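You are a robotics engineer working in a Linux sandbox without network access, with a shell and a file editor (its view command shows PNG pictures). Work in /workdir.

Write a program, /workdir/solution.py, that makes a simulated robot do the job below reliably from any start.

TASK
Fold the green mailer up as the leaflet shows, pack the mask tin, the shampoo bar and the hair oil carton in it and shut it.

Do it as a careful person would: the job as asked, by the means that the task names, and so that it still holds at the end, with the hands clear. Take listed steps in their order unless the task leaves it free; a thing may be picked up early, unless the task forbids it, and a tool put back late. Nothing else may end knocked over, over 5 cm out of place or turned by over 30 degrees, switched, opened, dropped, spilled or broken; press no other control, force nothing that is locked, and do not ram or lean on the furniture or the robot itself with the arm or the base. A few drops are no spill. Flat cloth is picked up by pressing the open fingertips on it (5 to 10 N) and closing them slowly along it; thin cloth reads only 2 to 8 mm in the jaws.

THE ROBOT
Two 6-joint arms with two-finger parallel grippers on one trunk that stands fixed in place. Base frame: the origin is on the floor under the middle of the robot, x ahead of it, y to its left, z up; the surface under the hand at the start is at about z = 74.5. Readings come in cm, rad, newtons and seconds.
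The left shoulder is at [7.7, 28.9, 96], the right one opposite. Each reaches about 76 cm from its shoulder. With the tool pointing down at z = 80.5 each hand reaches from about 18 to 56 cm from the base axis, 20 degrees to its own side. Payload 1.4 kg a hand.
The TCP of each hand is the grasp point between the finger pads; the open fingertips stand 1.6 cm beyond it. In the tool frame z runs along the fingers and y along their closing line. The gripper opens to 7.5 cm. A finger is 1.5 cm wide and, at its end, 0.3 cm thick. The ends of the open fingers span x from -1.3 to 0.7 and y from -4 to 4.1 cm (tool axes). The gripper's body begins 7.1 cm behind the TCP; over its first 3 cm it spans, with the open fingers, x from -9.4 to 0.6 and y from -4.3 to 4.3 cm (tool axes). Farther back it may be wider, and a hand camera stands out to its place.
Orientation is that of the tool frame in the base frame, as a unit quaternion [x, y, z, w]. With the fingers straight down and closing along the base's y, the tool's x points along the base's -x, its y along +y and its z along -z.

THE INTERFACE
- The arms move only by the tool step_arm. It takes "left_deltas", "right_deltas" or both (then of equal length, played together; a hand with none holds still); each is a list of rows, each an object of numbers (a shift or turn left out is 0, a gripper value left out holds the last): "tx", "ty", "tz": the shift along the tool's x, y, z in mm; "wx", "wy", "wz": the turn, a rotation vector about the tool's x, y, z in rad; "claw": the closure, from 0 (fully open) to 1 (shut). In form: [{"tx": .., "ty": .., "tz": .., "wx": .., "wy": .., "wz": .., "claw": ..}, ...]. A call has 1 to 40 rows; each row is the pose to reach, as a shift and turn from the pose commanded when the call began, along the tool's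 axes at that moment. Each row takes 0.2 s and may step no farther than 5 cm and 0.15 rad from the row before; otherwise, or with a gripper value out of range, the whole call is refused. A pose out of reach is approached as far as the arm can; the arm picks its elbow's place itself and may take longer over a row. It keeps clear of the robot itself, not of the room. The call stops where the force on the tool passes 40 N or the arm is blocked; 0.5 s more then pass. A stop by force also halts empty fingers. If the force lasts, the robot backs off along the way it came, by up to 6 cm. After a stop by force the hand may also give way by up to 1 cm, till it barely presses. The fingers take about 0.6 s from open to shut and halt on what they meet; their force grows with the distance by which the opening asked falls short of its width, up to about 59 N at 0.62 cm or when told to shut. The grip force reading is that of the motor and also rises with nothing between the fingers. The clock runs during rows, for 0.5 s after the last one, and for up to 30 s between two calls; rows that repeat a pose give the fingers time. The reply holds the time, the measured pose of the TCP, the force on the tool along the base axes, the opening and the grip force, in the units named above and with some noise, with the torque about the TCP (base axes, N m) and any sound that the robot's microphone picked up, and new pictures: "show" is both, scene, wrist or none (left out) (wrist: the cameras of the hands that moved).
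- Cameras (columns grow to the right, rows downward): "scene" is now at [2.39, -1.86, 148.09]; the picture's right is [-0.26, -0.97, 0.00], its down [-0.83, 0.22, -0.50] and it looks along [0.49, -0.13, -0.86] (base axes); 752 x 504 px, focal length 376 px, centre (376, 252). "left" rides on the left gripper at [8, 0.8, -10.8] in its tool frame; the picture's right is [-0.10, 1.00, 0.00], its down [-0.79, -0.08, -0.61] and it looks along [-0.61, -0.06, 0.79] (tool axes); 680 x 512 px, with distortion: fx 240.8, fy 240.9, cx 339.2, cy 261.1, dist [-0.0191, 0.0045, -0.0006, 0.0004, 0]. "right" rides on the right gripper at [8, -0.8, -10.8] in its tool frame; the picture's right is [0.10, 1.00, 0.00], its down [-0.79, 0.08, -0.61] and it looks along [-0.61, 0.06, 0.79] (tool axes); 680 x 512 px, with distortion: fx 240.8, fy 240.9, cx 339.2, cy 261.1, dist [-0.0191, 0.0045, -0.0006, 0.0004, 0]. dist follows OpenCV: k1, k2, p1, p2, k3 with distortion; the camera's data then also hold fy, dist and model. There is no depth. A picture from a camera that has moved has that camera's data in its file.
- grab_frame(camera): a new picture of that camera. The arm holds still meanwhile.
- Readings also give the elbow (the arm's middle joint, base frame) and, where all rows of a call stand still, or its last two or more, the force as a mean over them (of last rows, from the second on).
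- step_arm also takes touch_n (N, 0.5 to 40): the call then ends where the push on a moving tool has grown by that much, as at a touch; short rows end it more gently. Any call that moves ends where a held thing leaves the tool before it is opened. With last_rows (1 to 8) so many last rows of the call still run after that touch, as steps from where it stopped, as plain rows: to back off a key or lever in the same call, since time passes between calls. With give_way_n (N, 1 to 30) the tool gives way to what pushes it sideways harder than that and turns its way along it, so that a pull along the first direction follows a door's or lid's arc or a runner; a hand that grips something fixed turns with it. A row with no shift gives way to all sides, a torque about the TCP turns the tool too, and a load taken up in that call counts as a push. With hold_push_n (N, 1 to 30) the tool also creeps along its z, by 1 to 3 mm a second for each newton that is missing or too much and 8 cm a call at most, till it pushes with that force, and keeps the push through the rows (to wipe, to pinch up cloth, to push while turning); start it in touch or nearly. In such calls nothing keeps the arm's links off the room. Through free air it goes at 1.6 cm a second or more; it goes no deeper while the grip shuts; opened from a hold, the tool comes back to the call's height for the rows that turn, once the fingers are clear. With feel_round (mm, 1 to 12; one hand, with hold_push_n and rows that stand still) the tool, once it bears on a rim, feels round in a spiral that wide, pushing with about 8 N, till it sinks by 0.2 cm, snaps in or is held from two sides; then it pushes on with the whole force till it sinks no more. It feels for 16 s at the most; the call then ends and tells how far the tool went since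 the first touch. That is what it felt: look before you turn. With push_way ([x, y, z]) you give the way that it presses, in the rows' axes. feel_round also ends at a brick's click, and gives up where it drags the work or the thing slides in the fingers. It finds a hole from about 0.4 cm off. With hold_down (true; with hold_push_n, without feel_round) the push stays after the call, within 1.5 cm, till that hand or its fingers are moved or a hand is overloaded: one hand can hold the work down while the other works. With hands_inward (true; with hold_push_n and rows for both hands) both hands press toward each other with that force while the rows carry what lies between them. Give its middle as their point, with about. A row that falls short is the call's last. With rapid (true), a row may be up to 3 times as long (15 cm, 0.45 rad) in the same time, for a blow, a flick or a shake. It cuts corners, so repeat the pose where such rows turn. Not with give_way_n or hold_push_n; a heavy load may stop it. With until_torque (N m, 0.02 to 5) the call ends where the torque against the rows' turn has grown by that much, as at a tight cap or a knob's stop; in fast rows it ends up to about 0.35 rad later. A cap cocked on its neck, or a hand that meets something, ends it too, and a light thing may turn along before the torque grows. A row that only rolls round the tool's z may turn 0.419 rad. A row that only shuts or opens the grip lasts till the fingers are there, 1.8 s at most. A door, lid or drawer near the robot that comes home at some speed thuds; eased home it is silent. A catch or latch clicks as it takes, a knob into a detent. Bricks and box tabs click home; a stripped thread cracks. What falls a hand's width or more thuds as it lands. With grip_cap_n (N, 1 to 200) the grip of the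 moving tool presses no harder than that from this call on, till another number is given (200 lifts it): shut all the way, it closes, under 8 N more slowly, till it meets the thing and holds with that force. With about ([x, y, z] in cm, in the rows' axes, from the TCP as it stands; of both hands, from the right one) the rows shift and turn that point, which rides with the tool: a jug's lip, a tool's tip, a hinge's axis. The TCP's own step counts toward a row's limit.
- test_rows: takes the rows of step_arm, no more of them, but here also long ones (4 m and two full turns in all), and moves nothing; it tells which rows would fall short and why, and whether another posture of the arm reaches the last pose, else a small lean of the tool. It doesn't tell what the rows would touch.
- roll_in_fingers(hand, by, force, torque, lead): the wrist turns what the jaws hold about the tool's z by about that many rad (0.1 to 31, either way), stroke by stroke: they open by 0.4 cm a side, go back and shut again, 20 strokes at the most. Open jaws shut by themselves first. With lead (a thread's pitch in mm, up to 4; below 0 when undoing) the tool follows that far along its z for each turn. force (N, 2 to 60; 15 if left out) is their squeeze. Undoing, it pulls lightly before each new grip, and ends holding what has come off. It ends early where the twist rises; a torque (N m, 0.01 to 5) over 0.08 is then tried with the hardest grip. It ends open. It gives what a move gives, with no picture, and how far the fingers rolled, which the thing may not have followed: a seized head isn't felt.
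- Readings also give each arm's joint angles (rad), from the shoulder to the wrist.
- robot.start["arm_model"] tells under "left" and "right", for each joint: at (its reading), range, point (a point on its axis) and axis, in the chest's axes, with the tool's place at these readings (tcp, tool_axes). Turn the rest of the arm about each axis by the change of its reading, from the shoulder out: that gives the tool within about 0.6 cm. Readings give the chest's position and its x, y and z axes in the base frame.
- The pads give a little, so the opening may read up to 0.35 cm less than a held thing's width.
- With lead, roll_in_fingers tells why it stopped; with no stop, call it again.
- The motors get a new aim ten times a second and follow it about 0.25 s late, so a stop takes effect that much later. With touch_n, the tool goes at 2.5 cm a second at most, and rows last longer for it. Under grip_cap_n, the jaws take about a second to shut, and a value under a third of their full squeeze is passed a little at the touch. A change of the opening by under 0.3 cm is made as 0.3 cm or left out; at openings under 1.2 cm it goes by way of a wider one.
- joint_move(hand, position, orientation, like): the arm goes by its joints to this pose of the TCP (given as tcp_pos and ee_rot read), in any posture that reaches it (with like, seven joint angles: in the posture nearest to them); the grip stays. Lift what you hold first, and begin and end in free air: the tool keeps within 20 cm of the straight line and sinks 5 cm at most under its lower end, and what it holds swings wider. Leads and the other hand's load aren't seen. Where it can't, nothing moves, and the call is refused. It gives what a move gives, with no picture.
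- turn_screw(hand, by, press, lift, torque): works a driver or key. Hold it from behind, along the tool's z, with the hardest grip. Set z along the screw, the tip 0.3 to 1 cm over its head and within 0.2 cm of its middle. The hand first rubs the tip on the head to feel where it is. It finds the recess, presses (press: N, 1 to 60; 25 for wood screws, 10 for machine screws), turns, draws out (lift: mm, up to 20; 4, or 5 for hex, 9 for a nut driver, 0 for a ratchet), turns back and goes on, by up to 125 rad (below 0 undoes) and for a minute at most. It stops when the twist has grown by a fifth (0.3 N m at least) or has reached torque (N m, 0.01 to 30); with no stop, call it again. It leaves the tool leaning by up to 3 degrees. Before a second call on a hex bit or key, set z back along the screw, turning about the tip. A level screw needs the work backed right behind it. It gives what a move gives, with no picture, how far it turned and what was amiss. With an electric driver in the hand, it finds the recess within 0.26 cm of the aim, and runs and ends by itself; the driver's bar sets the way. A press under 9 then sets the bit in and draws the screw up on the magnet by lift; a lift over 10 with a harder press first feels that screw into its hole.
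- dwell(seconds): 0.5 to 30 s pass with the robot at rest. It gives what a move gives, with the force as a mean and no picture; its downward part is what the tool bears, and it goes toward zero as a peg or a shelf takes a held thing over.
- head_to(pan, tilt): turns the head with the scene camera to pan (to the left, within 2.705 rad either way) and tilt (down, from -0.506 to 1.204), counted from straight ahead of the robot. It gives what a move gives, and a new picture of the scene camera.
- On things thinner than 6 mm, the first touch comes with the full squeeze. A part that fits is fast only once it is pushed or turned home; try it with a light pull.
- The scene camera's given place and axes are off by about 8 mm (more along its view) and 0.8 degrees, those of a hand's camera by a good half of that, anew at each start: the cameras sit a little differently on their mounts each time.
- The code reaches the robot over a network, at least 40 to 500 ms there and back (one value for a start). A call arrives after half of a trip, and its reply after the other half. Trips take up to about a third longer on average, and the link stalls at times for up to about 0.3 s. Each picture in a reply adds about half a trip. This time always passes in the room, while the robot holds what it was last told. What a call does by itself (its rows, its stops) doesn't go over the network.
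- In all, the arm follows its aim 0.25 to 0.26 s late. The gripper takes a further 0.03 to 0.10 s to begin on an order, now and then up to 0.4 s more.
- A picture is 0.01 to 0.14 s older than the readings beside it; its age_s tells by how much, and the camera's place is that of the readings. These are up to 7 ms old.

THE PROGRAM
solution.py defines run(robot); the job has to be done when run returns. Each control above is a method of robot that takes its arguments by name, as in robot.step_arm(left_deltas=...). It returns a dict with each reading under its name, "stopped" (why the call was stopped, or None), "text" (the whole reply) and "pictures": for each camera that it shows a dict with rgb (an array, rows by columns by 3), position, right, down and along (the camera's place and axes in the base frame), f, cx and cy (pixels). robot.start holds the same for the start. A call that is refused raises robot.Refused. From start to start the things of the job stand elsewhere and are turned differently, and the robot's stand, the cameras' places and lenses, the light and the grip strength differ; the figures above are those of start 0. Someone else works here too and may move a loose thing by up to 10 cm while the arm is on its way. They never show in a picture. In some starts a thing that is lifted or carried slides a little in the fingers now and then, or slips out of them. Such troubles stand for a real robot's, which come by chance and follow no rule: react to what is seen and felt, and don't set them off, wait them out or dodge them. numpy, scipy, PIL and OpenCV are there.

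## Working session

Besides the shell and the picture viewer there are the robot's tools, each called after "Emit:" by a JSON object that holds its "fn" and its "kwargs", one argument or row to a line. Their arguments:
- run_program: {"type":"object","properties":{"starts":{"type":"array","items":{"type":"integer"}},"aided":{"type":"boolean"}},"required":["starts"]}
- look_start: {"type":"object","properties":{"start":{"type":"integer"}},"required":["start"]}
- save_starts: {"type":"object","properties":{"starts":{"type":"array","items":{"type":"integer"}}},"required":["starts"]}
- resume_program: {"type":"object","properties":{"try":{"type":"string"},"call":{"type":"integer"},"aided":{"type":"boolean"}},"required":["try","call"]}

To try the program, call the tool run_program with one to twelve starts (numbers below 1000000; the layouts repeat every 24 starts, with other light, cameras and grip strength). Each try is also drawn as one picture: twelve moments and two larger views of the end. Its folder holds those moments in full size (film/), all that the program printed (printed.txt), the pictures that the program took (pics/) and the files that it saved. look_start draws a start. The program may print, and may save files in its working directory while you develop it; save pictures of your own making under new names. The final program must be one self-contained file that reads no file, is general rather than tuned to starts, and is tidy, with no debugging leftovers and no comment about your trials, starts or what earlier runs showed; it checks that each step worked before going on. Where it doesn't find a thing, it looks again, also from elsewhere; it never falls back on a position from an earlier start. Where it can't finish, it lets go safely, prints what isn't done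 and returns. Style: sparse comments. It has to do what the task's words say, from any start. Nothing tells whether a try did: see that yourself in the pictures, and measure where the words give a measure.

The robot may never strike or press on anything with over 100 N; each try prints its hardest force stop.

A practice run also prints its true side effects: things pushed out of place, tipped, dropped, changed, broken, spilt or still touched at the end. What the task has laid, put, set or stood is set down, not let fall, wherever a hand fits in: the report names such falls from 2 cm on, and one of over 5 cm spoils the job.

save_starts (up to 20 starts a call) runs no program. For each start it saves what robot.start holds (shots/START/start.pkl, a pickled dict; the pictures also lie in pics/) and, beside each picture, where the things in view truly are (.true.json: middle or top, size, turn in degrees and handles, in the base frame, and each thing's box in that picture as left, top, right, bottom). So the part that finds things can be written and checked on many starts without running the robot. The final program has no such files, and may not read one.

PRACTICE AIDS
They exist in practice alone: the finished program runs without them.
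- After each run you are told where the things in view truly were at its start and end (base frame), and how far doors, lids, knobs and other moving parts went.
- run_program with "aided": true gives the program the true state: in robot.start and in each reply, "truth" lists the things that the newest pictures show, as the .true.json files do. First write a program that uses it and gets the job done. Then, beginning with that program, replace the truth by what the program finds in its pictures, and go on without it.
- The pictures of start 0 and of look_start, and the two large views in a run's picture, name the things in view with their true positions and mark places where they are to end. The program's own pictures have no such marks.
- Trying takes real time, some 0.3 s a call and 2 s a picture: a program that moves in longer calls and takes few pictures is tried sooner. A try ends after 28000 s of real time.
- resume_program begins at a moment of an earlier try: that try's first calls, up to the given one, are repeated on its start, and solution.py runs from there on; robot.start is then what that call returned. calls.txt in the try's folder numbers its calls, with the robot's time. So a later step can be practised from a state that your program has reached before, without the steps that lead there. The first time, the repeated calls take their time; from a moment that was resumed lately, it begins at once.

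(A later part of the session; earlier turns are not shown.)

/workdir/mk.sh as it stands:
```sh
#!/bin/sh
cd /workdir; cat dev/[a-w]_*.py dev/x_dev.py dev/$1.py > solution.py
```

```bash
cd /workdir && cat dev/f_fold.py
```

```text
# ---------------------------------------------------------------- front and back wall, the lid lying to the left

def leaning(box, tip, away, tilt, width=0.0, finger=0, push=(0, 0, 0), turn=0):
    """An aim given in the mailer's frame, the hand leaning toward `away`; with finger = 1, the
    fingertip on that side is on the point."""
    spin = rot(EZ, turn)
    z, camera = spin @ -(away * sind(tilt) + EZ * cosd(tilt)), spin @ -EX
    y = finger * width / 2 * np.sign(np.cross(z, camera) @ away)
    return Aim(box.M @ tool(np.array(tip, float), z, camera, y), width, box.M[:3, :3] @ np.array(push, float), (0, y, TIP))


class Swing:
    """The places that a wall passes as it rises about its crease from lying along `out`."""

    def __init__(self, hinge, out):
        self.hinge, self.out = np.array(hinge, float), out

    def normal(self, angle):
        return EZ * cosd(angle) - self.out * sind(angle)

    def at(self, angle, radius, behind=0.0):
        return self.hinge + radius * (self.out * cosd(angle) + EZ * sind(angle)) - behind * self.normal(angle)


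FRONT, BACK = Swing((3, -5.65, 0), -EY), Swing((0, 5.65, 0), EY)


def raised(aim, height):
    return aim.but(T=shifted(aim.T, height * EZ), push=(0, 0, 0))


def lift_off(rig, hand, height=6):
    aim = rig.arm[hand].aim
    rig.go(hand, raised(aim, 0), raised(aim, height))


def hold_base(rig, box, drag, force):
    aim = leaning(box, (3, 3, 0.3), EY, 36)
    rig.travel('left', raised(aim, 4), box)
    rig.go('left', raised(aim, 0.8))
    rig.go('left', aim, aim.but(push=box.M[:3, :3] @ (0, -drag, -force)), step=0.7)


def start_front_wall(rig, box):
    """Butts the flat front wall's edge hard enough to carry it up by friction, so that it stays a little raised."""
    def finger(tip, push=(0, 0, 0)):
        return leaning(box, tip, -EY, 10, 1.5, 1, push, turn=20)
    start, edge = FRONT.at(0, 7.05), FRONT.at(0, 6.05)
    rig.travel('right', finger(start + 6 * EZ), box)
    confirm(rig, 'right', box)
    rig.go('right', finger(start + 0.7 * EZ))
    hold_base(rig, box, 6, 19)
    rig.go('right', finger(start), finger(start, (0, 0, -5)), finger(edge, (0, 4, -5)), finger(edge, (0, 14, -5)), step=0.7)
    rig.go('right', finger(edge, (0, 14, 0)), *[finger(FRONT.at(a, 6.05), (0, 14, 0.5 - a / 20)) for a in (12, 22, 34)], step=0.7)
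    report(rig, 'right', 'flick', box.M)
    rig.go('right', finger(FRONT.at(34, 6.5)), finger(FRONT.at(28, 9)))
    lift_off(rig, 'left')
    return box.folded({'front': 8})


def raise_front_wall(rig, box):
    """Runs an open finger under the raised edge and lifts the wall half way."""
    def finger(tip, push=(0, 0, 0)):
        return leaning(box, tip, -EY, 35, 2.5, 1, push)
    rig.travel('right', finger(FRONT.at(25, 9.5)), box)
    confirm(rig, 'right', box)
    hold_base(rig, box, 3, 18)
    rig.go('right', finger(FRONT.at(6, 7.5)))
    rig.go('right', finger(FRONT.at(1, 7.3), (0, 0, -1.5)), finger(FRONT.at(1, 5.8), (0, 2, -1.5)), finger(FRONT.at(5, 4.6), (0, 4, 0)),
           *[finger(FRONT.at(a, 5, 0.15), 4.5 * FRONT.normal(a)) for a in (20, 40, 60, 75, 88)], step=0.7)
    report(rig, 'right', 'raise', box.M)
    rig.go('right', finger(FRONT.at(60, 5, 0.15)), finger(FRONT.at(35, 8.5)), finger(FRONT.at(60, 12)), step=1.5)
    lift_off(rig, 'left')
    return box.folded({'front': 40})


def fold_back_wall(rig, box, top=136):
    """Tips the blank by its front wall to get a hand under the lid, then holds the base and folds the back wall over."""
    front, back, hold = box.angle['front'], box.angle['back'], leaning(box, (0, -1.5, 0.3), -EY, 52)

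    def wedge(tip, tilt=60, push=(0, 0, 0)):
        return leaning(box, tip, EY, tilt, push=push)

    def presser(angle, behind=-0.3, push=0):
        return leaning(box, FRONT.at(angle, 4.8, behind) - 0.5 * EX, -EY, 10, push=(0, 0, -push))

    def finger(a, force):
        return wedge(BACK.at(a, 5.2, 0.45), np.interp(a, [60, 120], [60, 35]), force * BACK.normal(a))
    if back < 25:
        rig.travel('right', presser(front + 25, -3), box)
        confirm(rig, 'right', box)
        rig.travel('left', wedge((0, 30.7, 1)), box)
        rig.go('right', presser(front + 10), *[presser(a, push=2) for a in np.linspace(front, 0, 4)], presser(0, push=8), step=1)
        rig.go('left', wedge((0, 17, 1)), step=1.5)
        rig.go('right', presser(0), presser(front / 2), presser(front + 15), presser(front + 25, -3), step=1.2)
        rig.go('right', raised(hold, 4))
    else:
        rig.travel('left', wedge((0, 13, 1)), box)
        rig.travel('right', raised(hold, 4), box)
    rig.go('right', hold, hold.but(push=box.M[:3, :3] @ (0, 3, -18)), step=0.8)
    rig.go('left', wedge((0, 11.5, 1)), *[finger(a, 1.5 + a / 30) for a in np.linspace(30, top, 9)], step=1)
    rig.wait(8)
    report(rig, 'left', 'back', box.M); truth(rig, 'over')
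    rig.go('left', *[finger(a, max(0, (a - 75) / 11)) for a in np.linspace(top, 62, 6)], wedge((0, 16, 5), 55), step=1.5)
    lift_off(rig, 'right', 8)
    return box.folded({'back': 76, 'front': min(front, 32)})


def pinching(box, x, slant, camera, width=0.0, push=0, radius=2.6):
    """An aim with the fingers on both sides of the front wall, the hand slanting along it toward +x."""
    tip, up = box.point('front', x, -5.65 - radius), box.frames()['front'][:3, :3] @ -EY
    return Aim(box.M @ tool(tip, -(up * cosd(slant) + EX * sind(slant)), camera * EX), width, (0, 0, -push))


def stand_front_wall(rig, box, top=104):
    """Takes the half-raised front wall between the fingers and rolls it up about its crease."""
    low = max(box.angle['front'], 42)

    def grip(angle, width=0.0, push=0, radius=2.6):
        return pinching(box.folded({'front': angle}), -3, 0, -1, width, push, radius)
    rig.travel('right', grip(low, 4, radius=8.5), box)
    confirm(rig, 'right', box)
    rig.go('right', grip(low, 4), step=1.5)
    rig.go('right', grip(low + 8, 2, 1), grip(low + 14, 0, 4), step=0.6)
    rig.go('right', *[grip(a, 0, 7) for a in np.linspace(low + 14, top, 6)], step=1)
    rig.wait(6)
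    rig.go('right', *[grip(a, 0, 3) for a in np.linspace(top, 62, 5)], grip(62, 3), grip(62, 3, radius=9), step=1.2)
    return box.folded({'front': 59})


def take_front_wall(rig, hand, box, grip, push=0):
    rig.travel(hand, pinching(box, *grip, 2.4, radius=8.5), box)
    confirm(rig, hand, box)
    rig.go(hand, pinching(box, *grip, 2.4), step=1.5)
    rig.go(hand, pinching(box, *grip), pinching(box, *grip, push=push), step=0.7)
    if not 0.1 < rig.arm[hand].width() < 0.5:
        raise Trouble('the front wall is not between the fingers')


def leave_front_wall(rig, hand, box, grip):
    rig.go(hand, pinching(box, *grip), pinching(box, *grip, 2.4), step=0.7)
    rig.go(hand, pinching(box, *grip, 2.4, radius=9), step=1.5)


def shift_mailer(rig, box, goal):
    """Slides the mailer by its front wall as far toward a pose as one grip allows."""
    stages, best = [Mailer(blend(box.M, goal, s), box.angle) for s in np.linspace(0, 1, 13)], (1, 0)
    for hand, slant, camera in product(HANDS, (0, -30, 30), (1, -1)):
        grip, arm, rooms = (3 * np.sign(slant or SIDE[hand]), slant, camera), rig.arm[hand], []
        for stage in stages:
            aim = pinching(stage, *grip)
            parts, room = capsules(hand, aim.T, 2.4), min(arm.room(aim), arm.room(pinching(stage, *grip, radius=9)))
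            if room < 0.12 or rig.wall_gap(parts) < 2.5 or point_gaps(aim.T, 2.4, parts, stage.cloud(['lid', 'tuck', ('wing', 1), ('wing', -1)])).min() < 2:
                break
            rooms.append(room)
        if (len(rooms), min(rooms, default=0)) > best[:2]:
            best = len(rooms), min(rooms), hand, grip
    if best[0] < 2:
        raise Trouble('no hand can move the mailer')
    count, _, hand, grip = best
    take_front_wall(rig, hand, box, grip)
    rig.go(hand, *[pinching(stage, *grip) for stage in stages[:count]], step=1.2)
    leave_front_wall(rig, hand, stages[count - 1], grip)
    return stages[count - 1]


# ---------------------------------------------------------------- the ends, the front wall facing the robot
# An end is told by s: 1 is the right one, -1 the left one.

def end_hand(s):
    return 'right' if s > 0 else 'left'


def roll_front_wall(rig, box, s, angle, push):
    stages = [box.folded({'front': a}) for a in np.linspace(box.angle['front'], angle, 4)]
    rig.go(end_hand(s), *[pinching(stage, 4 * s, 40 * s, s, push=push) for stage in stages], step=1)
    return stages[-1]


def hold_front_wall(rig, box, s, angle=86, push=10):
    take_front_wall(rig, end_hand(s), box, (4 * s, 40 * s, s), 3)
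    return roll_front_wall(rig, box, s, angle, push)


def release_front_wall(rig, box, s, angle):
    box = roll_front_wall(rig, box, s, angle, 3)
    leave_front_wall(rig, end_hand(s), box, (4 * s, 40 * s, s))
    return box


def touching(box, name, spot, R, force=0.0, off=0.0, width=0.0, finger=0):
    """An aim that brings a fingertip of the hand, oriented R, as near to a spot on a panel's outer face as it can come."""
    frame, point = box.frames()[name], (0, finger * (width / 2 + 0.1), TIP)
    normal, cover = frame[:3, 2], apply(frame, COVER[name])
    T = pose(apply(frame, (*spot, -0.4)) - R @ point, R)
    while gripper_gaps(T, width, cover).min() < HALF_BOARD:
        T = shifted(T, -0.05 * normal)
    return Aim(box.M @ shifted(T, -off * normal), width, box.M[:3, :3] @ normal * force, point)


def slanted(s, azimuth, tilt, roll):
    """A hand's orientation at the end s: leaning out (azimuth 0) or to the front (90),
    with the camera below it (roll 0) or round to the side."""
    away = np.array([s * cosd(azimuth), -sind(azimuth), 0])
    z = -(away * sind(tilt) + EZ * cosd(tilt))
    return tool(np.zeros(3), z, rot(z, s * roll) @ (away * cosd(tilt) - EZ * sind(tilt)))[:3, :3]


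def fold_ear(rig, box, name, top=150):
    (kind, s), hand = name, end_hand(name[1])

    def finger(a, force=0, off=0):
        R = slanted(s, np.interp(a, [0, 120], [0, 45]), 55, 90) if kind == 'back ear' else slanted(s, np.interp(a, [0, 60], [20, 0]), 47, 0)
        return touching(box.folded({name: a}), name, (13.9 * s, 8.8 if kind == 'back ear' else -8.8), R, force, off)
    rig.travel(hand, finger(box.angle[name], off=1), box)
    rig.go(hand, *[finger(a, 1.5 + a / 100 if kind == 'back ear' else 1.1 + a / 250) for a in np.linspace(box.angle[name], top, 11)], step=1)
    rig.wait(5)
    report(rig, hand, 'ear', box.M); truth(rig, 'over', hand)
    rig.go(hand, *[finger(a) for a in np.linspace(top, 68, 6)], finger(68, off=1.5), step=1.5)
    return box.folded({name: 85})


def fold_ears(rig, box, s):
    """Folds both ears at an end well past square, while the other hand holds the front wall."""
    rest = box.angle['front']
    box = observe(rig, hold_front_wall(rig, box, -s))
    for name in ('back ear', s), ('front ear', s):
        if box.angle[name] < EAR_SET:
            box = fold_ear(rig, box, name)
    rig.park(box, end_hand(s))
    return release_front_wall(rig, box, -s, max(rest, 64))


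def side_hand(s, out, forward):
    """A hand's orientation at the end s, closing across the side wall and leaning outward and to the front."""
    return rot(EX, forward) @ rot(EY, s * out) @ np.column_stack([-EY, -EX, -EZ])


def along_fingers(box, tip, R, width=0.0, back=0.0, push=0):
    return Aim(box.M @ pose(np.array(tip) - (TIP + back) * R[:, 2], R), width, (0, 0, -push))


def on_side(box, s, width=0.0, back=0.0):
    """An aim with the fingers on both sides of the ears or the wall at the end s."""
    return along_fingers(box, (9.5 * s, 0.6, 1.0), side_hand(s, 0, 36), width, back)


def clamp_walls(rig, box, s):
    """Stands the front and back wall upright and leaves the hand at the other end clamping both ears there."""
    hand, holder = end_hand(s), end_hand(-s)

    def on_ear(a, width=0.0, back=0.0):
        tip = box.folded({'back': a}).point(('back ear', s), 12.4 * s, 9)
        return along_fingers(box, tip, rot(EX, a - 90) @ side_hand(s, 0, 38), width, back)
    start = box.angle['back']
    rig.travel(hand, on_ear(start, 3, 6), box)
    confirm(rig, hand, box)
    rig.go(hand, on_ear(start, 3), on_ear(start), step=1)
    rig.go(hand, *[on_ear(a) for a in np.linspace(start, 90, 5)], step=0.7)
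    box = observe(rig, box.folded({'back': 88}))
    rig.travel(holder, on_side(box, -s, 3.4, 8), box)
    rig.go(holder, on_side(box, -s, 3.4), step=1.2)
    rig.settle(holder)
    rig.go(holder, on_side(box, -s), step=0.7, grip=6)
    report(rig, holder, 'ears', box.M)
    rig.go(hand, rig.arm[hand].aim.but(width=3), on_ear(90, 3, 7), step=1.2)
    box = hold_front_wall(rig, box, s, 90, 6)
    rig.go(holder, rig.arm[holder].aim, grip=200)
    return release_front_wall(rig, box, s, 87)


def side_finger(box, s, outer, upper, force=0.0):
    """The leading finger on the inner wall at a stage of rolling the side over."""
    turned, stage = outer + 2 * upper, box.folded({('outer', s): outer, ('top', s): upper, ('inner', s): upper})
    R = side_hand(s, np.interp(turned, [30, 110, 180], [58, 32, 0]), np.interp(turned, [20, 100], [0, 40]))
    width = np.interp(turned, [110, 170], [0, 7.3])
    if turned > 180:
        width = np.clip(9.97 - s * stage.point(('inner', s), 21.7 * s, -0.5, -0.4)[0] + np.interp(turned, [180, 220], [1.5, 0.25]), 0, 7.3)
    return touching(stage, ('inner', s), (21.7 * s, -0.5), R, force, 0, width, s)


def roll_side(rig, box, s):
    """Gets a finger under the side flap while the other hand tips the mailer, and rolls the flap up and over the ears."""
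    hand, holder = end_hand(s), end_hand(-s)
    hold, edge = rig.arm[holder].aim, np.array([-9.82 * s, 0, -HALF_BOARD])
    tipped = box.M @ pose(edge, rot(EY, -4 * s)) @ pose(-edge) @ inv(box.M)

    def wedge(x, z):
        return along_fingers(box, (x * s, -0.5, z), side_hand(s, 58, 0))
    rig.travel(hand, wedge(25, 1.5), box)
    rig.move(1, **{hand: wedge(24.5, 0.5), holder: hold.but(T=tipped @ hold.T, push=(0, 0, 0))})
    rig.go(hand, wedge(21.8, 0.6), side_finger(box, s, 11, 6), step=1)
    rig.go(holder, hold.but(T=inv(tipped) @ hold.T, push=(0, 0, -8)), step=0.5)
    rig.go(hand, *[side_finger(box, s, a, 12, 1.6) for a in np.linspace(20, 90, 8)], step=1)
    rig.go(holder, hold.but(push=(0, 0, -8)), step=0.5)
    observe(rig, box.folded({('outer', s): 90, ('top', s): 12, ('inner', s): 12}))
    rig.go(hand, *[side_finger(box, s, 90, b, np.interp(b, [20, 55, 75], [3, 3.5, 1])) for b in (20, 28, 36, 45, 52, 60, 66, 72, 78)], step=0.7)
    report(rig, hand, 'upper', box.M); truth(rig, 'upper', hand)


def lock_side(rig, box, s):
    """Leans the gripper's heel on the rolled wall and squeezes it until both tabs click into their slots."""
    hand, R, heel = end_hand(s), side_hand(s, 0, 46), np.array([0.6, 0, -7.1])

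    def pressing(z, width, force=0, y=-3.6):
        x = 9.3 - 0.3 * max(0, width - 1.3)
        return Aim(box.M @ pose(np.array([x * s, y, z]) - R @ heel, R), width, (0, 0, -force), heel)
    before = rig.clicks
    rig.go(hand, pressing(8, 3.2, y=-5), pressing(8, 3.2), pressing(7.1, 3.2), pressing(7, 3.2, 8), step=0.7)
    for force in (12, 16, 20, 22, 22, 22):
        rig.go(hand, pressing(6.9, 0, force), step=0.4)
        rig.go(hand, pressing(6.9, 1.3, force), step=0.4)
        report(rig, hand, force, box.M); truth(rig, 'lock', hand)
        if rig.clicks >= before + 2:
            break
    rig.go(hand, pressing(7, 2.2), pressing(7.6, 2.2), step=0.7)
    if rig.clicks < before + 2:
        raise Trouble('the tabs have not clicked into their slots')
    return box.folded({(name, s): 90 for name in ('outer', 'top', 'inner', 'front ear', 'back ear')})


def fold_side(rig, box, s):
    """Rolls one side over its ears and locks it, while the other hand holds the far end."""
    holder = end_hand(-s)
    if box.angle['inner', -s] < 75:
        box = clamp_walls(rig, box, s)
    else:
        rig.travel(holder, on_side(box, -s, 2.6, 8), box)
        confirm(rig, holder, box)
        rig.go(holder, on_side(box, -s, 2.6), step=1.2)
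        rig.go(holder, on_side(box, -s), step=0.7)
    box = observe(rig, box)
    roll_side(rig, box, s)
    box = lock_side(rig, box, s)
    rig.move(1.2, **{end_hand(e): [on_side(box, e, 2.6), on_side(box, e, 2.6, 9)] for e in (1, -1)})
    return box
```

```bash
cd /workdir && cat dev/g_items.py dev/h_lid.py
```

```text
# ---------------------------------------------------------------- the three things

PACKING_LEAN = -32


class Thing:
    """A thing to pack. Its frame: origin in the middle of its underside, x the way that the fingers close on it."""

    def __init__(self, name, size, colour, slot, is_round=False):
        self.name, self.size, self.colour, self.round, self.T = name, np.array(size), colour, is_round, None
        self.slot = pose((slot, 0.4, HALF_BOARD), rot(EZ, 180))

    def turns(self):
        return [pose((0, 0, 0), rot(EZ, a)) for a in range(0, 360, 30 if self.round else 180)]

    def outline(self):
        w, d, _ = self.size / 2
        if self.round:
            return np.array([(w * cosd(a), w * sind(a), 0) for a in range(0, 360, 20)])
        return np.array([(w, -d, 0), (w, d, 0), (-w, d, 0), (-w, -d, 0)])

    def cloud(self, T=None):
        rim = along_outline(self.outline(), 0.9)[0]
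        return apply(self.T if T is None else T, np.r_[rim + 0.8 * EZ, rim + self.size[2] * EZ, rim / 2 + self.size[2] * EZ])

    def grip(self, lean):
        R = rot(EX, lean) @ np.column_stack([EY, EX, -EZ])
        return pose((self.size[2] - 0.75) * EZ - (TIP - 0.55) * R[:, 2], R)


def new_things():
    return [Thing('mask tin', (5.5, 5.5, 2.4), 'white', -3.0, True), Thing('shampoo bar', (4.0, 5.6, 2.0), 'pink', 3.75),
            Thing('hair oil carton', (2.4, 7.2, 2.2), 'yellow', 0.3)]


def colour_votes(view, colour):
    """For each pixel: 1 for a thing's own colour, a half for its label, 0 for what is dark and -1 for the rest."""
    red, blue, light = np.moveaxis(view.tones, -1, 0)
    white = (red + blue < -0.16) & (red > -0.32) & (red < -0.04) & (light > -0.7)
    white = cv2.morphologyEx(white.astype(np.uint8), cv2.MORPH_OPEN, np.ones((3, 3))) > 0
    own = {'white': white, 'pink': (red > 0.05) & (red - blue > 0.3) & (blue < -0.1), 'yellow': (blue > 0.3) & (red > -0.14)}[colour] & (light > -1.7)
    votes = -((light > -0.7) | (red < -0.4)).astype(np.float32)
    votes[cv2.morphologyEx((own | white).astype(np.uint8), cv2.MORPH_CLOSE, np.ones((7, 7))) > 0] = 0.5
    votes[own] = 1
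    return votes


def locate(thing, views, centre, reach, z=TABLE):
    """Where a thing stands on a level within reach of a centre, from its silhouette in the views; or None."""
    votes, top = [colour_votes(view, thing.colour) for view in views], z + thing.size[2] * (1 if thing.round else 0.5)
    grid = level(*(np.arange(c - r - 5, c + r + 5, 0.4) for c, r in zip(centre, np.broadcast_to(reach, 2))), top)
    peaks = np.zeros(grid.shape[:2], np.float32)
    for view, vote in zip(views, votes):
        own = view.sample((vote == 1).astype(np.float32), grid)
        peaks = np.maximum(peaks, cv2.GaussianBlur(own, (0, 0), 3.5) - 2 * cv2.blur(own, (35, 35)))
    best = (0, None)
    for _ in range(4):
        _, height, _, (j, i) = cv2.minMaxLoc(peaks)
        cv2.circle(peaks, (j, i), 12, 0, -1)
        if height > 0.08:
            best = max(best, fit_thing(thing, views, votes, grid[i, j], z), key=lambda found: found[0])
    return best[1] if best[0] > 0.8 else None


def fit_thing(thing, views, votes, spot, z):
    """The pose near a spot whose silhouette gathers the most votes, and how well the best view bears it out."""
    cell, half = 0.1, 60
    grid = level(*(c + cell * np.arange(-half - 30, half + 31) for c in spot[:2]), spot[2])
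    maps = [view.sample(vote, grid) for view, vote in zip(views, votes)]

    def shape(view, yaw):
        rim = apply(pose((*spot[:2], z), rot(EZ, yaw)), thing.outline())
        corners, eye = np.r_[rim + thing.size[2] * EZ, rim[:0] if thing.round else rim], view.T[:3, 3]
        flat = eye + (corners - eye) * (spot[2] - eye[2]) / (corners[:, 2:] - eye[2])
        hull = cv2.convexHull(np.int32(((flat - spot)[:, 1::-1] / cell + half) * 16))
        return cv2.fillConvexPoly(np.zeros((2 * half + 1,) * 2, np.float32), hull, 1, shift=4)
    weights, best = [(view.f[0] / np.linalg.norm(view.T[:3, 3] - spot)) ** 2 for view in views], (-np.inf,)
    for step, span in ((12, 90), (2, 12)):
        for yaw in [0] if thing.round else np.arange(-span, span, step) + (best[1] if span < 90 else 0):
            _, score, _, (j, i) = cv2.minMaxLoc(sum(w * cv2.matchTemplate(m, shape(v, yaw), cv2.TM_CCORR) for v, m, w in zip(views, maps, weights)))
            best = max(best, (score, yaw, i, j))
    _, yaw, i, j = best
    sure = []
    for view, m in zip(views, maps):
        inside, patch = shape(view, yaw), m[i:i + 2 * half + 1, j:j + 2 * half + 1]
        core, ring = patch[cv2.erode(inside, np.ones((6, 6))) > 0], patch[cv2.dilate(inside, np.ones((27, 27))) > cv2.dilate(inside, np.ones((11, 11)))]
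        sure.append(min(np.mean(core > 0.2), 2.5 * np.mean(core > 0.75)) - 2 * np.mean(ring > 0.75))
    return max(sure), pose((*grid[i + half, j + half, :2], z), rot(EZ, yaw))


def grip_room(rig, hand, T, width, points, rise):
    """The smallest margin, in reach or in distance, of a hand that comes down from above."""
    margin = min(10 * rig.arm[hand].room(Aim(shifted(T, height * EZ))) - 0.6 for height in (0, rise))
    for height in (0, rise / 2, rise):
        if margin > 0:
            E = shifted(T, height * EZ)
            parts = capsules(hand, E, width)
            margin = min(margin, rig.wall_gap(parts) - 1.5, point_gaps(E, width, parts, points).min() + 0.3)
    return margin


def ways_to_take(rig, thing, points, leans, skews):
    """Each free way of taking a thing: its cost, the hand, its lean, the thing's pose as held, and the opening."""
    ways = []
    for hand, lean, skew in product(HANDS, leans, skews[:1] if thing.round else skews):
        options = []
        for turn, spare in product(thing.turns(), (1.9, 1.3)):
            start = thing.T @ turn @ pose((0, 0, 0), rot(EZ, skew))
            width = thing.size[0] + spare + abs(skew) / 25
            room = grip_room(rig, hand, start @ thing.grip(lean), width, points, 5)
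            if room > 0:
                ease = min(rig.arm[hand].room(Aim(start @ thing.grip(lean))), 0.5)
                options.append((abs(lean) / 8 + abs(skew) / 3 - 8 * min(room, 1) - 10 * ease - spare, hand, lean, start, width))
        ways += sorted(options, key=lambda way: way[0])[:1]
    return sorted(ways, key=lambda way: way[0])


def free_spots(rig, thing, areas):
    """Places outside the given areas where a thing can wait, lengthwise to a shoulder, each with a cost."""
    table, spots = rig.table, []
    grid = level(np.arange(table.front + 5, 68, 1.5), np.arange(table.right + 9, min(table.left - 9, 55), 1.5)).reshape(-1, 3)
    for spot in grid[distance_from(areas, grid) > np.hypot(*thing.size[:2]) / 2 + 2]:
        distance, way = from_shoulder('left' if spot[1] > 0 else 'right', spot)
        crowd = min(np.linalg.norm(other.T[:3, 3] - spot) for other in rig.things if other is not thing)
        if 27 < distance < 60 and crowd > 10 and np.linalg.norm(table.leaflet - spot, axis=1).min() > 10:
            cost = np.linalg.norm(spot - thing.T[:3, 3]) / 3 + abs(distance - 45) / 3 + max(0, 13 - crowd)
            spots.append((cost, pose(spot, np.column_stack([np.cross(way, EZ), way, EZ]))))
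    return sorted(spots, key=lambda spot: spot[0])[:80]


def confirm_thing(rig, hand, thing):
    """Looks at a thing from just above it and returns the small shift that brings the last sighting onto it."""
    before = thing.T
    seen = locate(thing, [rig.look(hand)], before[:2, 3], 12, before[2, 3])
    if seen is None:
        raise Moved(f'the {thing.name} is not where it was')
    thing.T = min((seen @ turn for turn in thing.turns()), key=lambda T: gap(T, before)[1]) if not thing.round else pose(seen[:3, 3], before[:3, :3])
    log('   seen', thing.name, thing.T[:2, 3] - before[:2, 3], round(gap(thing.T, before)[1]))
    if gap(thing.T, before)[0] > 1.2 or gap(thing.T, before)[1] > 15:
        raise Moved(f'the {thing.name} has been moved')
    return thing.T @ inv(before)


def carry(rig, box, thing, way, goal, rise):
    """Takes the thing up and sets it down at a goal, which it comes down to from a height."""
    _, hand, lean, start, width = way
    G, arm = thing.grip(lean), rig.arm[hand]
    rig.travel(hand, Aim(shifted(start @ G, 5 * EZ), width), box)
    start = confirm_thing(rig, hand, thing) @ start
    rig.go(hand, Aim(shifted(start @ G, 1.8 * EZ)))
    rig.settle(hand)
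    rig.go(hand, Aim(start @ G), step=1)
    rig.go(hand, Aim(start @ G, 0), grip=18)
    report(rig, hand, 'taken')

    def check_hold():
        if abs(arm.width() - thing.size[0]) > 0.5:
            raise Trouble(f'the {thing.name} is not held as it should be')
    check_hold()
    rig.load, arm.aim = apply(inv(G), thing.cloud(np.eye(4))) - 0.8 * G[2, :3], arm.aim.but(width=0)
    rig.go(hand, Aim(shifted(start @ G, (8 if in_mailer(box, thing) else 2.8) * EZ)), step=1.5)
    rig.travel(hand, Aim(shifted(goal @ G, rise * EZ)), box, but=thing)
    check_hold()
    rig.settle(hand)
    report(rig, hand, 'over'); held(rig, hand, thing, G)
    rig.go(hand, Aim(shifted(goal @ G, 0.6 * EZ)), step=1.2)
    rig.settle(hand)
    rig.go(hand, Aim(goal @ G, push=(0, 0, -2)), step=0.4)
    report(rig, hand, 'down')
    check_hold()
    rig.load, thing.T = None, goal
    rig.go(hand, Aim(goal @ G, thing.size[0] + (0.5 if in_mailer(box, thing) else 1.2)), step=4)
    rig.go(hand, Aim(shifted(goal @ G, max(rise, 5) * EZ)), step=1, grip=200)


def in_mailer(box, thing):
    x, y, _ = apply(inv(box.M), thing.T[:3, 3])
    return abs(x) < 9 and abs(y) < 5.5 and box.angle['front'] > 60


def draw_nearer(rig, box, thing):
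    """Draws a thing that is too far off for a grip toward the shoulder, by a fingertip on its nearer end."""
    hand = 'left' if thing.T[1, 3] > 0 else 'right'
    tip = min((apply(thing.T, (0, s * (thing.size[1] / 2 - 1.2), thing.size[2])) for s in (1, -1)), key=lambda p: from_shoulder(hand, p)[0])
    way, roll = from_shoulder(hand, tip)[1], 70 * SIDE[hand]
    rig.travel(hand, fingertip(hand, tip + 4 * EZ, roll=roll), box)
    others = np.vstack([box.cloud()] + [other.cloud() for other in rig.things if other is not thing])
    track = [tip]
    while len(track) < 11 and np.linalg.norm((others - track[-1] + way)[:, :2], axis=1).min() > 3:
        track.append(track[-1] - way)
    drag(rig, {hand: track}, 3, roll)
    thing.T = shifted(thing.T, track[-1] - tip)


def set_aside(rig, box, thing, areas):
    """Moves a thing out of the areas, to where it is easy to take for packing."""
    points = rig.obstacles(box, thing)
    ways = ways_to_take(rig, thing, points, (0, -15, 15, -30, 30, -44), (0, 22, -22))
    if not ways:
        return draw_nearer(rig, box, thing)
    for (_, spot), way in sorted(product(free_spots(rig, thing, areas), ways), key=lambda pair: pair[0][0] + pair[1][0]):
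        for turn in thing.turns()[::3 if thing.round else 1]:
            if grip_room(rig, way[1], spot @ turn @ thing.grip(way[2]), thing.size[0] + 1.2, points, 5) > 0.3:
                log('aside', thing.name, way[1], way[2], spot[:2, 3])
                return carry(rig, box, thing, way, spot @ turn, 2.8)
    raise Trouble(f'there is no room to set the {thing.name} aside')


def pack(rig, box, thing):
    """Sets a thing in its place in the mailer, or first where a hand can take it the right way round."""
    ways = ways_to_take(rig, thing, rig.obstacles(box, thing), (PACKING_LEAN,), (0, 12, -12))
    if not ways:
        return set_aside(rig, box, thing, [apply(box.M, rectangle(-18, 18, -14, 16))])
    carry(rig, box, thing, ways[0], box.M @ thing.slot, 8)


def spread_things(rig, box, carton):
    """Opens the fingers between the tin and the bar, which slides them apart to leave room for the carton."""
    hand, T = 'left', box.M @ shifted(carton.slot @ carton.grip(PACKING_LEAN), -0.5 * EZ)
    rig.travel(hand, Aim(shifted(T, 7 * EZ), 0), box)
    confirm(rig, hand, box)
    rig.go(hand, Aim(shifted(T, 2.2 * EZ)), step=1.5)
    rig.settle(hand)
    rig.go(hand, Aim(T), step=1)
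    rig.go(hand, Aim(T, 3.5), step=0.3)
    rig.go(hand, Aim(T, 2), Aim(shifted(T, 7 * EZ)), step=1.2)


# ---------------------------------------------------------------- the lid

def wing_finger(box, s, a, force=0.0, off=0.0):
    """The leading finger on a wing, while the other one passes behind the lid, which gives way to the push."""
    z = -(EY * cosd(66) + s * EX * sind(66))
    R = box.frames()['lid'][:3, :3] @ tool(np.zeros(3), z, -s * np.cross(EZ, z))[:3, :3]
    radius, width = np.interp(a, [90, 150], [4.2, 3.4]), np.interp(a, [95, 110, 140, 160], [6.2, 5.4, 2.6, 1.2])
    give = np.interp(a, [0, 20, 50, 100], [0, 13, 13, 0]) * (force > 0)
    stage = box.folded({('wing', s): a, 'lid': box.angle['lid'] + give})
    return touching(stage, ('wing', s), ((8.7 + radius) * s, 17.6), R, force, off, width, np.sign(R[:, 1] @ box.normal('lid')))


def fold_wing(rig, box, s, top=156):
    hand, name = end_hand(s), ('wing', s)
    box = observe(rig, hold_front_wall(rig, box, -s, 88))
    start = box.angle[name]
    rig.travel(hand, wing_finger(box, s, start, off=1.5), box)
    rig.go(hand, *[wing_finger(box, s, a, np.interp(a, [0, 20, 100, 140], [1, 3, 3, 0])) for a in np.linspace(start, top, 16)], step=1)
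    rig.wait(6)
    report(rig, hand, 'wing', box.M); truth(rig, 'held')
    rig.go(hand, *[wing_finger(box, s, a) for a in np.linspace(top, 75, 6)], wing_finger(box, s, 75, off=1.5), step=1.2)
    return release_front_wall(rig, box.folded({name: 92}), -s, 88)


def on_tuck(box, width=0.0, back=0.0, slant=50):
    z = -(EY * cosd(slant) + EX * sind(slant))
    return Aim(box.M @ box.frames()['tuck'] @ tool(np.array([3.5, 26.3, 0]) - back * z, z, np.cross(EZ, z)), width)


def fold_tuck(rig, box, top=104):
    """Pinches the tuck flap and rolls it forward about its crease, the lid leaning back to make room."""
    def grip(a, width=0.0, back=0.0):
        return on_tuck(box.folded({'tuck': a, 'lid': box.angle['lid'] - np.interp(a, [30, 100], [6, 20]) * min(a / 30, 1)}), width, back)
    box = observe(rig, hold_front_wall(rig, box, -1, 88))
    start = box.angle['tuck']
    rig.travel('right', grip(start, 3.5, 6.5), box)
    rig.go('right', grip(start, 3.5), grip(start), step=1.2)
    rig.go('right', *map(grip, np.linspace(start, top, 12)), step=1.2)
    rig.wait(6)
    report(rig, 'right', 'tuck', box.M); truth(rig, 'over')
    rig.go('right', *map(grip, np.linspace(top, 68, 5)), on_tuck(box.folded({'tuck': 68, 'lid': -6})), step=1.2)
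    rig.go('right', *[on_tuck(box.folded({'tuck': 64, 'lid': -4}), 3.5, back) for back in (0, 7)], step=1.2)
    return release_front_wall(rig, box.folded({'tuck': 58}), -1, 88)


def astride_lid(box, lid, tuck, lean, push, spare=0.0, width=None):
    """The front fingertip on the tuck flap and the rear one on the lid or `spare` off it; with a width, only the rear one."""
    stage = box.folded({'lid': lid, 'tuck': tuck})
    R = rot(EX, lean) @ rot(EY, 32) @ np.column_stack([EX, -EY, -EZ])
    corner, normal = np.array([0.5, 0, TIP]), stage.normal('lid')
    front, rear = stage.point('tuck', 0.5, 26.9, -HALF_BOARD), stage.point('lid', 0.5, 19.3, -HALF_BOARD)
    if width is None:
        width = np.clip((front - rear) @ normal / (R[:, 1] @ normal) + spare, 0, 7.5)
        tip, point = front, corner + width / 2 * EY
    else:
        tip, point = rear, corner - width / 2 * EY
    return Aim(box.M @ pose(tip - R @ point, R), width, (0, 0, -push), corner)


def close_lid(rig, box):
    """Takes lid and tuck flap between the fingers, lowers them until the flap is behind the front wall, and presses the lid home."""
    hand, lid, tuck = 'right', box.angle['lid'], box.angle['tuck']
    first = astride_lid(box, lid, tuck, 10, 0, 1.5)
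    rig.travel(hand, raised(first, 2), box)
    confirm(rig, hand, box)
    rig.go(hand, first, step=1)
    rig.follow(hand, *[astride_lid(box, *stage) for stage in (
        (lid + 3, 80, 8, 2.5, 0.8), (lid + 6, 100, 6, 4.5, 0.2), (12, 122, 8, 5), (35, 122, 18, 3.5), (55, 122, 30, 3), (67, 120, 36, 3))], step=1.2)
    report(rig, hand, 'lid', box.M); truth(rig, 'lid')
    rig.follow(hand, astride_lid(box, 70, 0, 10, 3, width=4.4), astride_lid(box, 73, 0, -5, 3, width=6.2), step=2.5)
    report(rig, hand, 'lid', box.M); truth(rig, 'lid')
    for force in (5, 12):
        rig.go(hand, astride_lid(box, 90, 0, -5, force, width=6.2), step=0.6)
    rig.wait(6)
    lift_off(rig, hand, 10)
    return box.folded({'lid': 90, 'tuck': 90})
```

```bash
cd /workdir; ./mk.sh e1; (time timeout 500 ./dry 1 v) 2>&1 | tail -60
```

```text
     == set the shampoo bar aside 0.0
     aside shampoo bar left 0 [47.5 45. ]
     == set the hair oil carton aside 24.500000000000004
     aside hair oil carton left -30 [62.5 34.5]
     == set the mask tin aside 43.10000000000001
     aside mask tin right -30 [ 49.  -40.5]
     == lay the blank straight 68.7
     == lift the front wall 90.80000000000003
     == raise the front wall 119.30000000000004
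     == fold the back wall up 147.30000000000007
     == fold the front wall up 193.40000000000003
     == turn the mailer to the front 213.20000000000005
     == turn the mailer to the front 230.80000000000004
     == fold the ears in 245.30000000000004
     == fold the ears in 290.0
     == roll a side wall in 335.5999999999999
     == roll a side wall in 421.2999999999998
     == pack the mask tin 479.4999999999995
     == pack the shampoo bar 506.7999999999994
     == pack the hair oil carton 540.8999999999993
     == fold a wing of the lid in 568.1999999999992
     == fold a wing of the lid in 605.2999999999992
     == fold the tuck flap in 643.5999999999991
     == shut the lid 677.4999999999991
1 dry ok 708 s 312 calls 122 cpu

real	2m3.895s
user	1m48.340s
sys	0m15.519s
```

```bash
cd /workdir && export OMP_NUM_THREADS=1 OPENBLAS_NUM_THREADS=1; (timeout 560 ./dry s 0 2 15 19 20 16 > tmp/dry_a.txt 2>&1 &) ; timeout 560 ./dry s 3 4 5 7 8 9 > tmp/dry_b.txt 2>&1; sleep 20; cat tmp/dry_a.txt tmp/dry_b.txt
```

```text
     aside shampoo bar left 0 [49.5 42.5]
0 dry ok 52 s 22 calls 5 cpu
     aside mask tin right 0 [ 48.5 -43. ]
     aside shampoo bar left -15 [50.  42.5]
2 dry ok 85 s 41 calls 8 cpu
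     aside shampoo bar left 0 [49. 45.]
     aside mask tin right -30 [ 49.  -40.5]
15 dry ok 91 s 41 calls 10 cpu
     aside shampoo bar left 0 [48.5 43. ]
19 dry ok 66 s 29 calls 6 cpu
     aside hair oil carton left 0 [49. 44.]
     aside shampoo bar left -30 [62.5 23. ]
20 dry ok 126 s 54 calls 13 cpu
     aside hair oil carton left -15 [47.5 46.5]
     aside shampoo bar left 0 [34. 45.]
16 dry ok 65 s 33 calls 6 cpu
     aside hair oil carton left 0 [48. 46.]
     aside mask tin right -30 [ 49.5 -41. ]
     aside shampoo bar left -30 [63.  29.5]
3 dry ok 108 s 52 calls 14 cpu
     aside mask tin right 0 [ 48.5 -43. ]
     aside shampoo bar left 0 [48.5 42.5]
     aside hair oil carton left -44 [63.5 23. ]
4 dry ok 111 s 53 calls 13 cpu
     aside hair oil carton left 0 [48. 46.]
     aside mask tin right -30 [ 49.5 -41. ]
     aside shampoo bar left -30 [63.  29.5]
5 dry ok 105 s 52 calls 13 cpu
     aside mask tin right 15 [ 48. -44.]
     aside hair oil carton left 0 [48. 43.]
7 dry ok 96 s 41 calls 12 cpu
     aside shampoo bar left -15 [49.5 43.5]
     aside hair oil carton left 0 [42. 54.]
8 dry ok 87 s 41 calls 11 cpu
     aside mask tin right 0 [ 42. -43.]
     aside hair oil carton left 0 [48. 44.]
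     aside shampoo bar left 0 [40.5 54.5]
9 dry ok 142 s 59 calls 22 cpu
```

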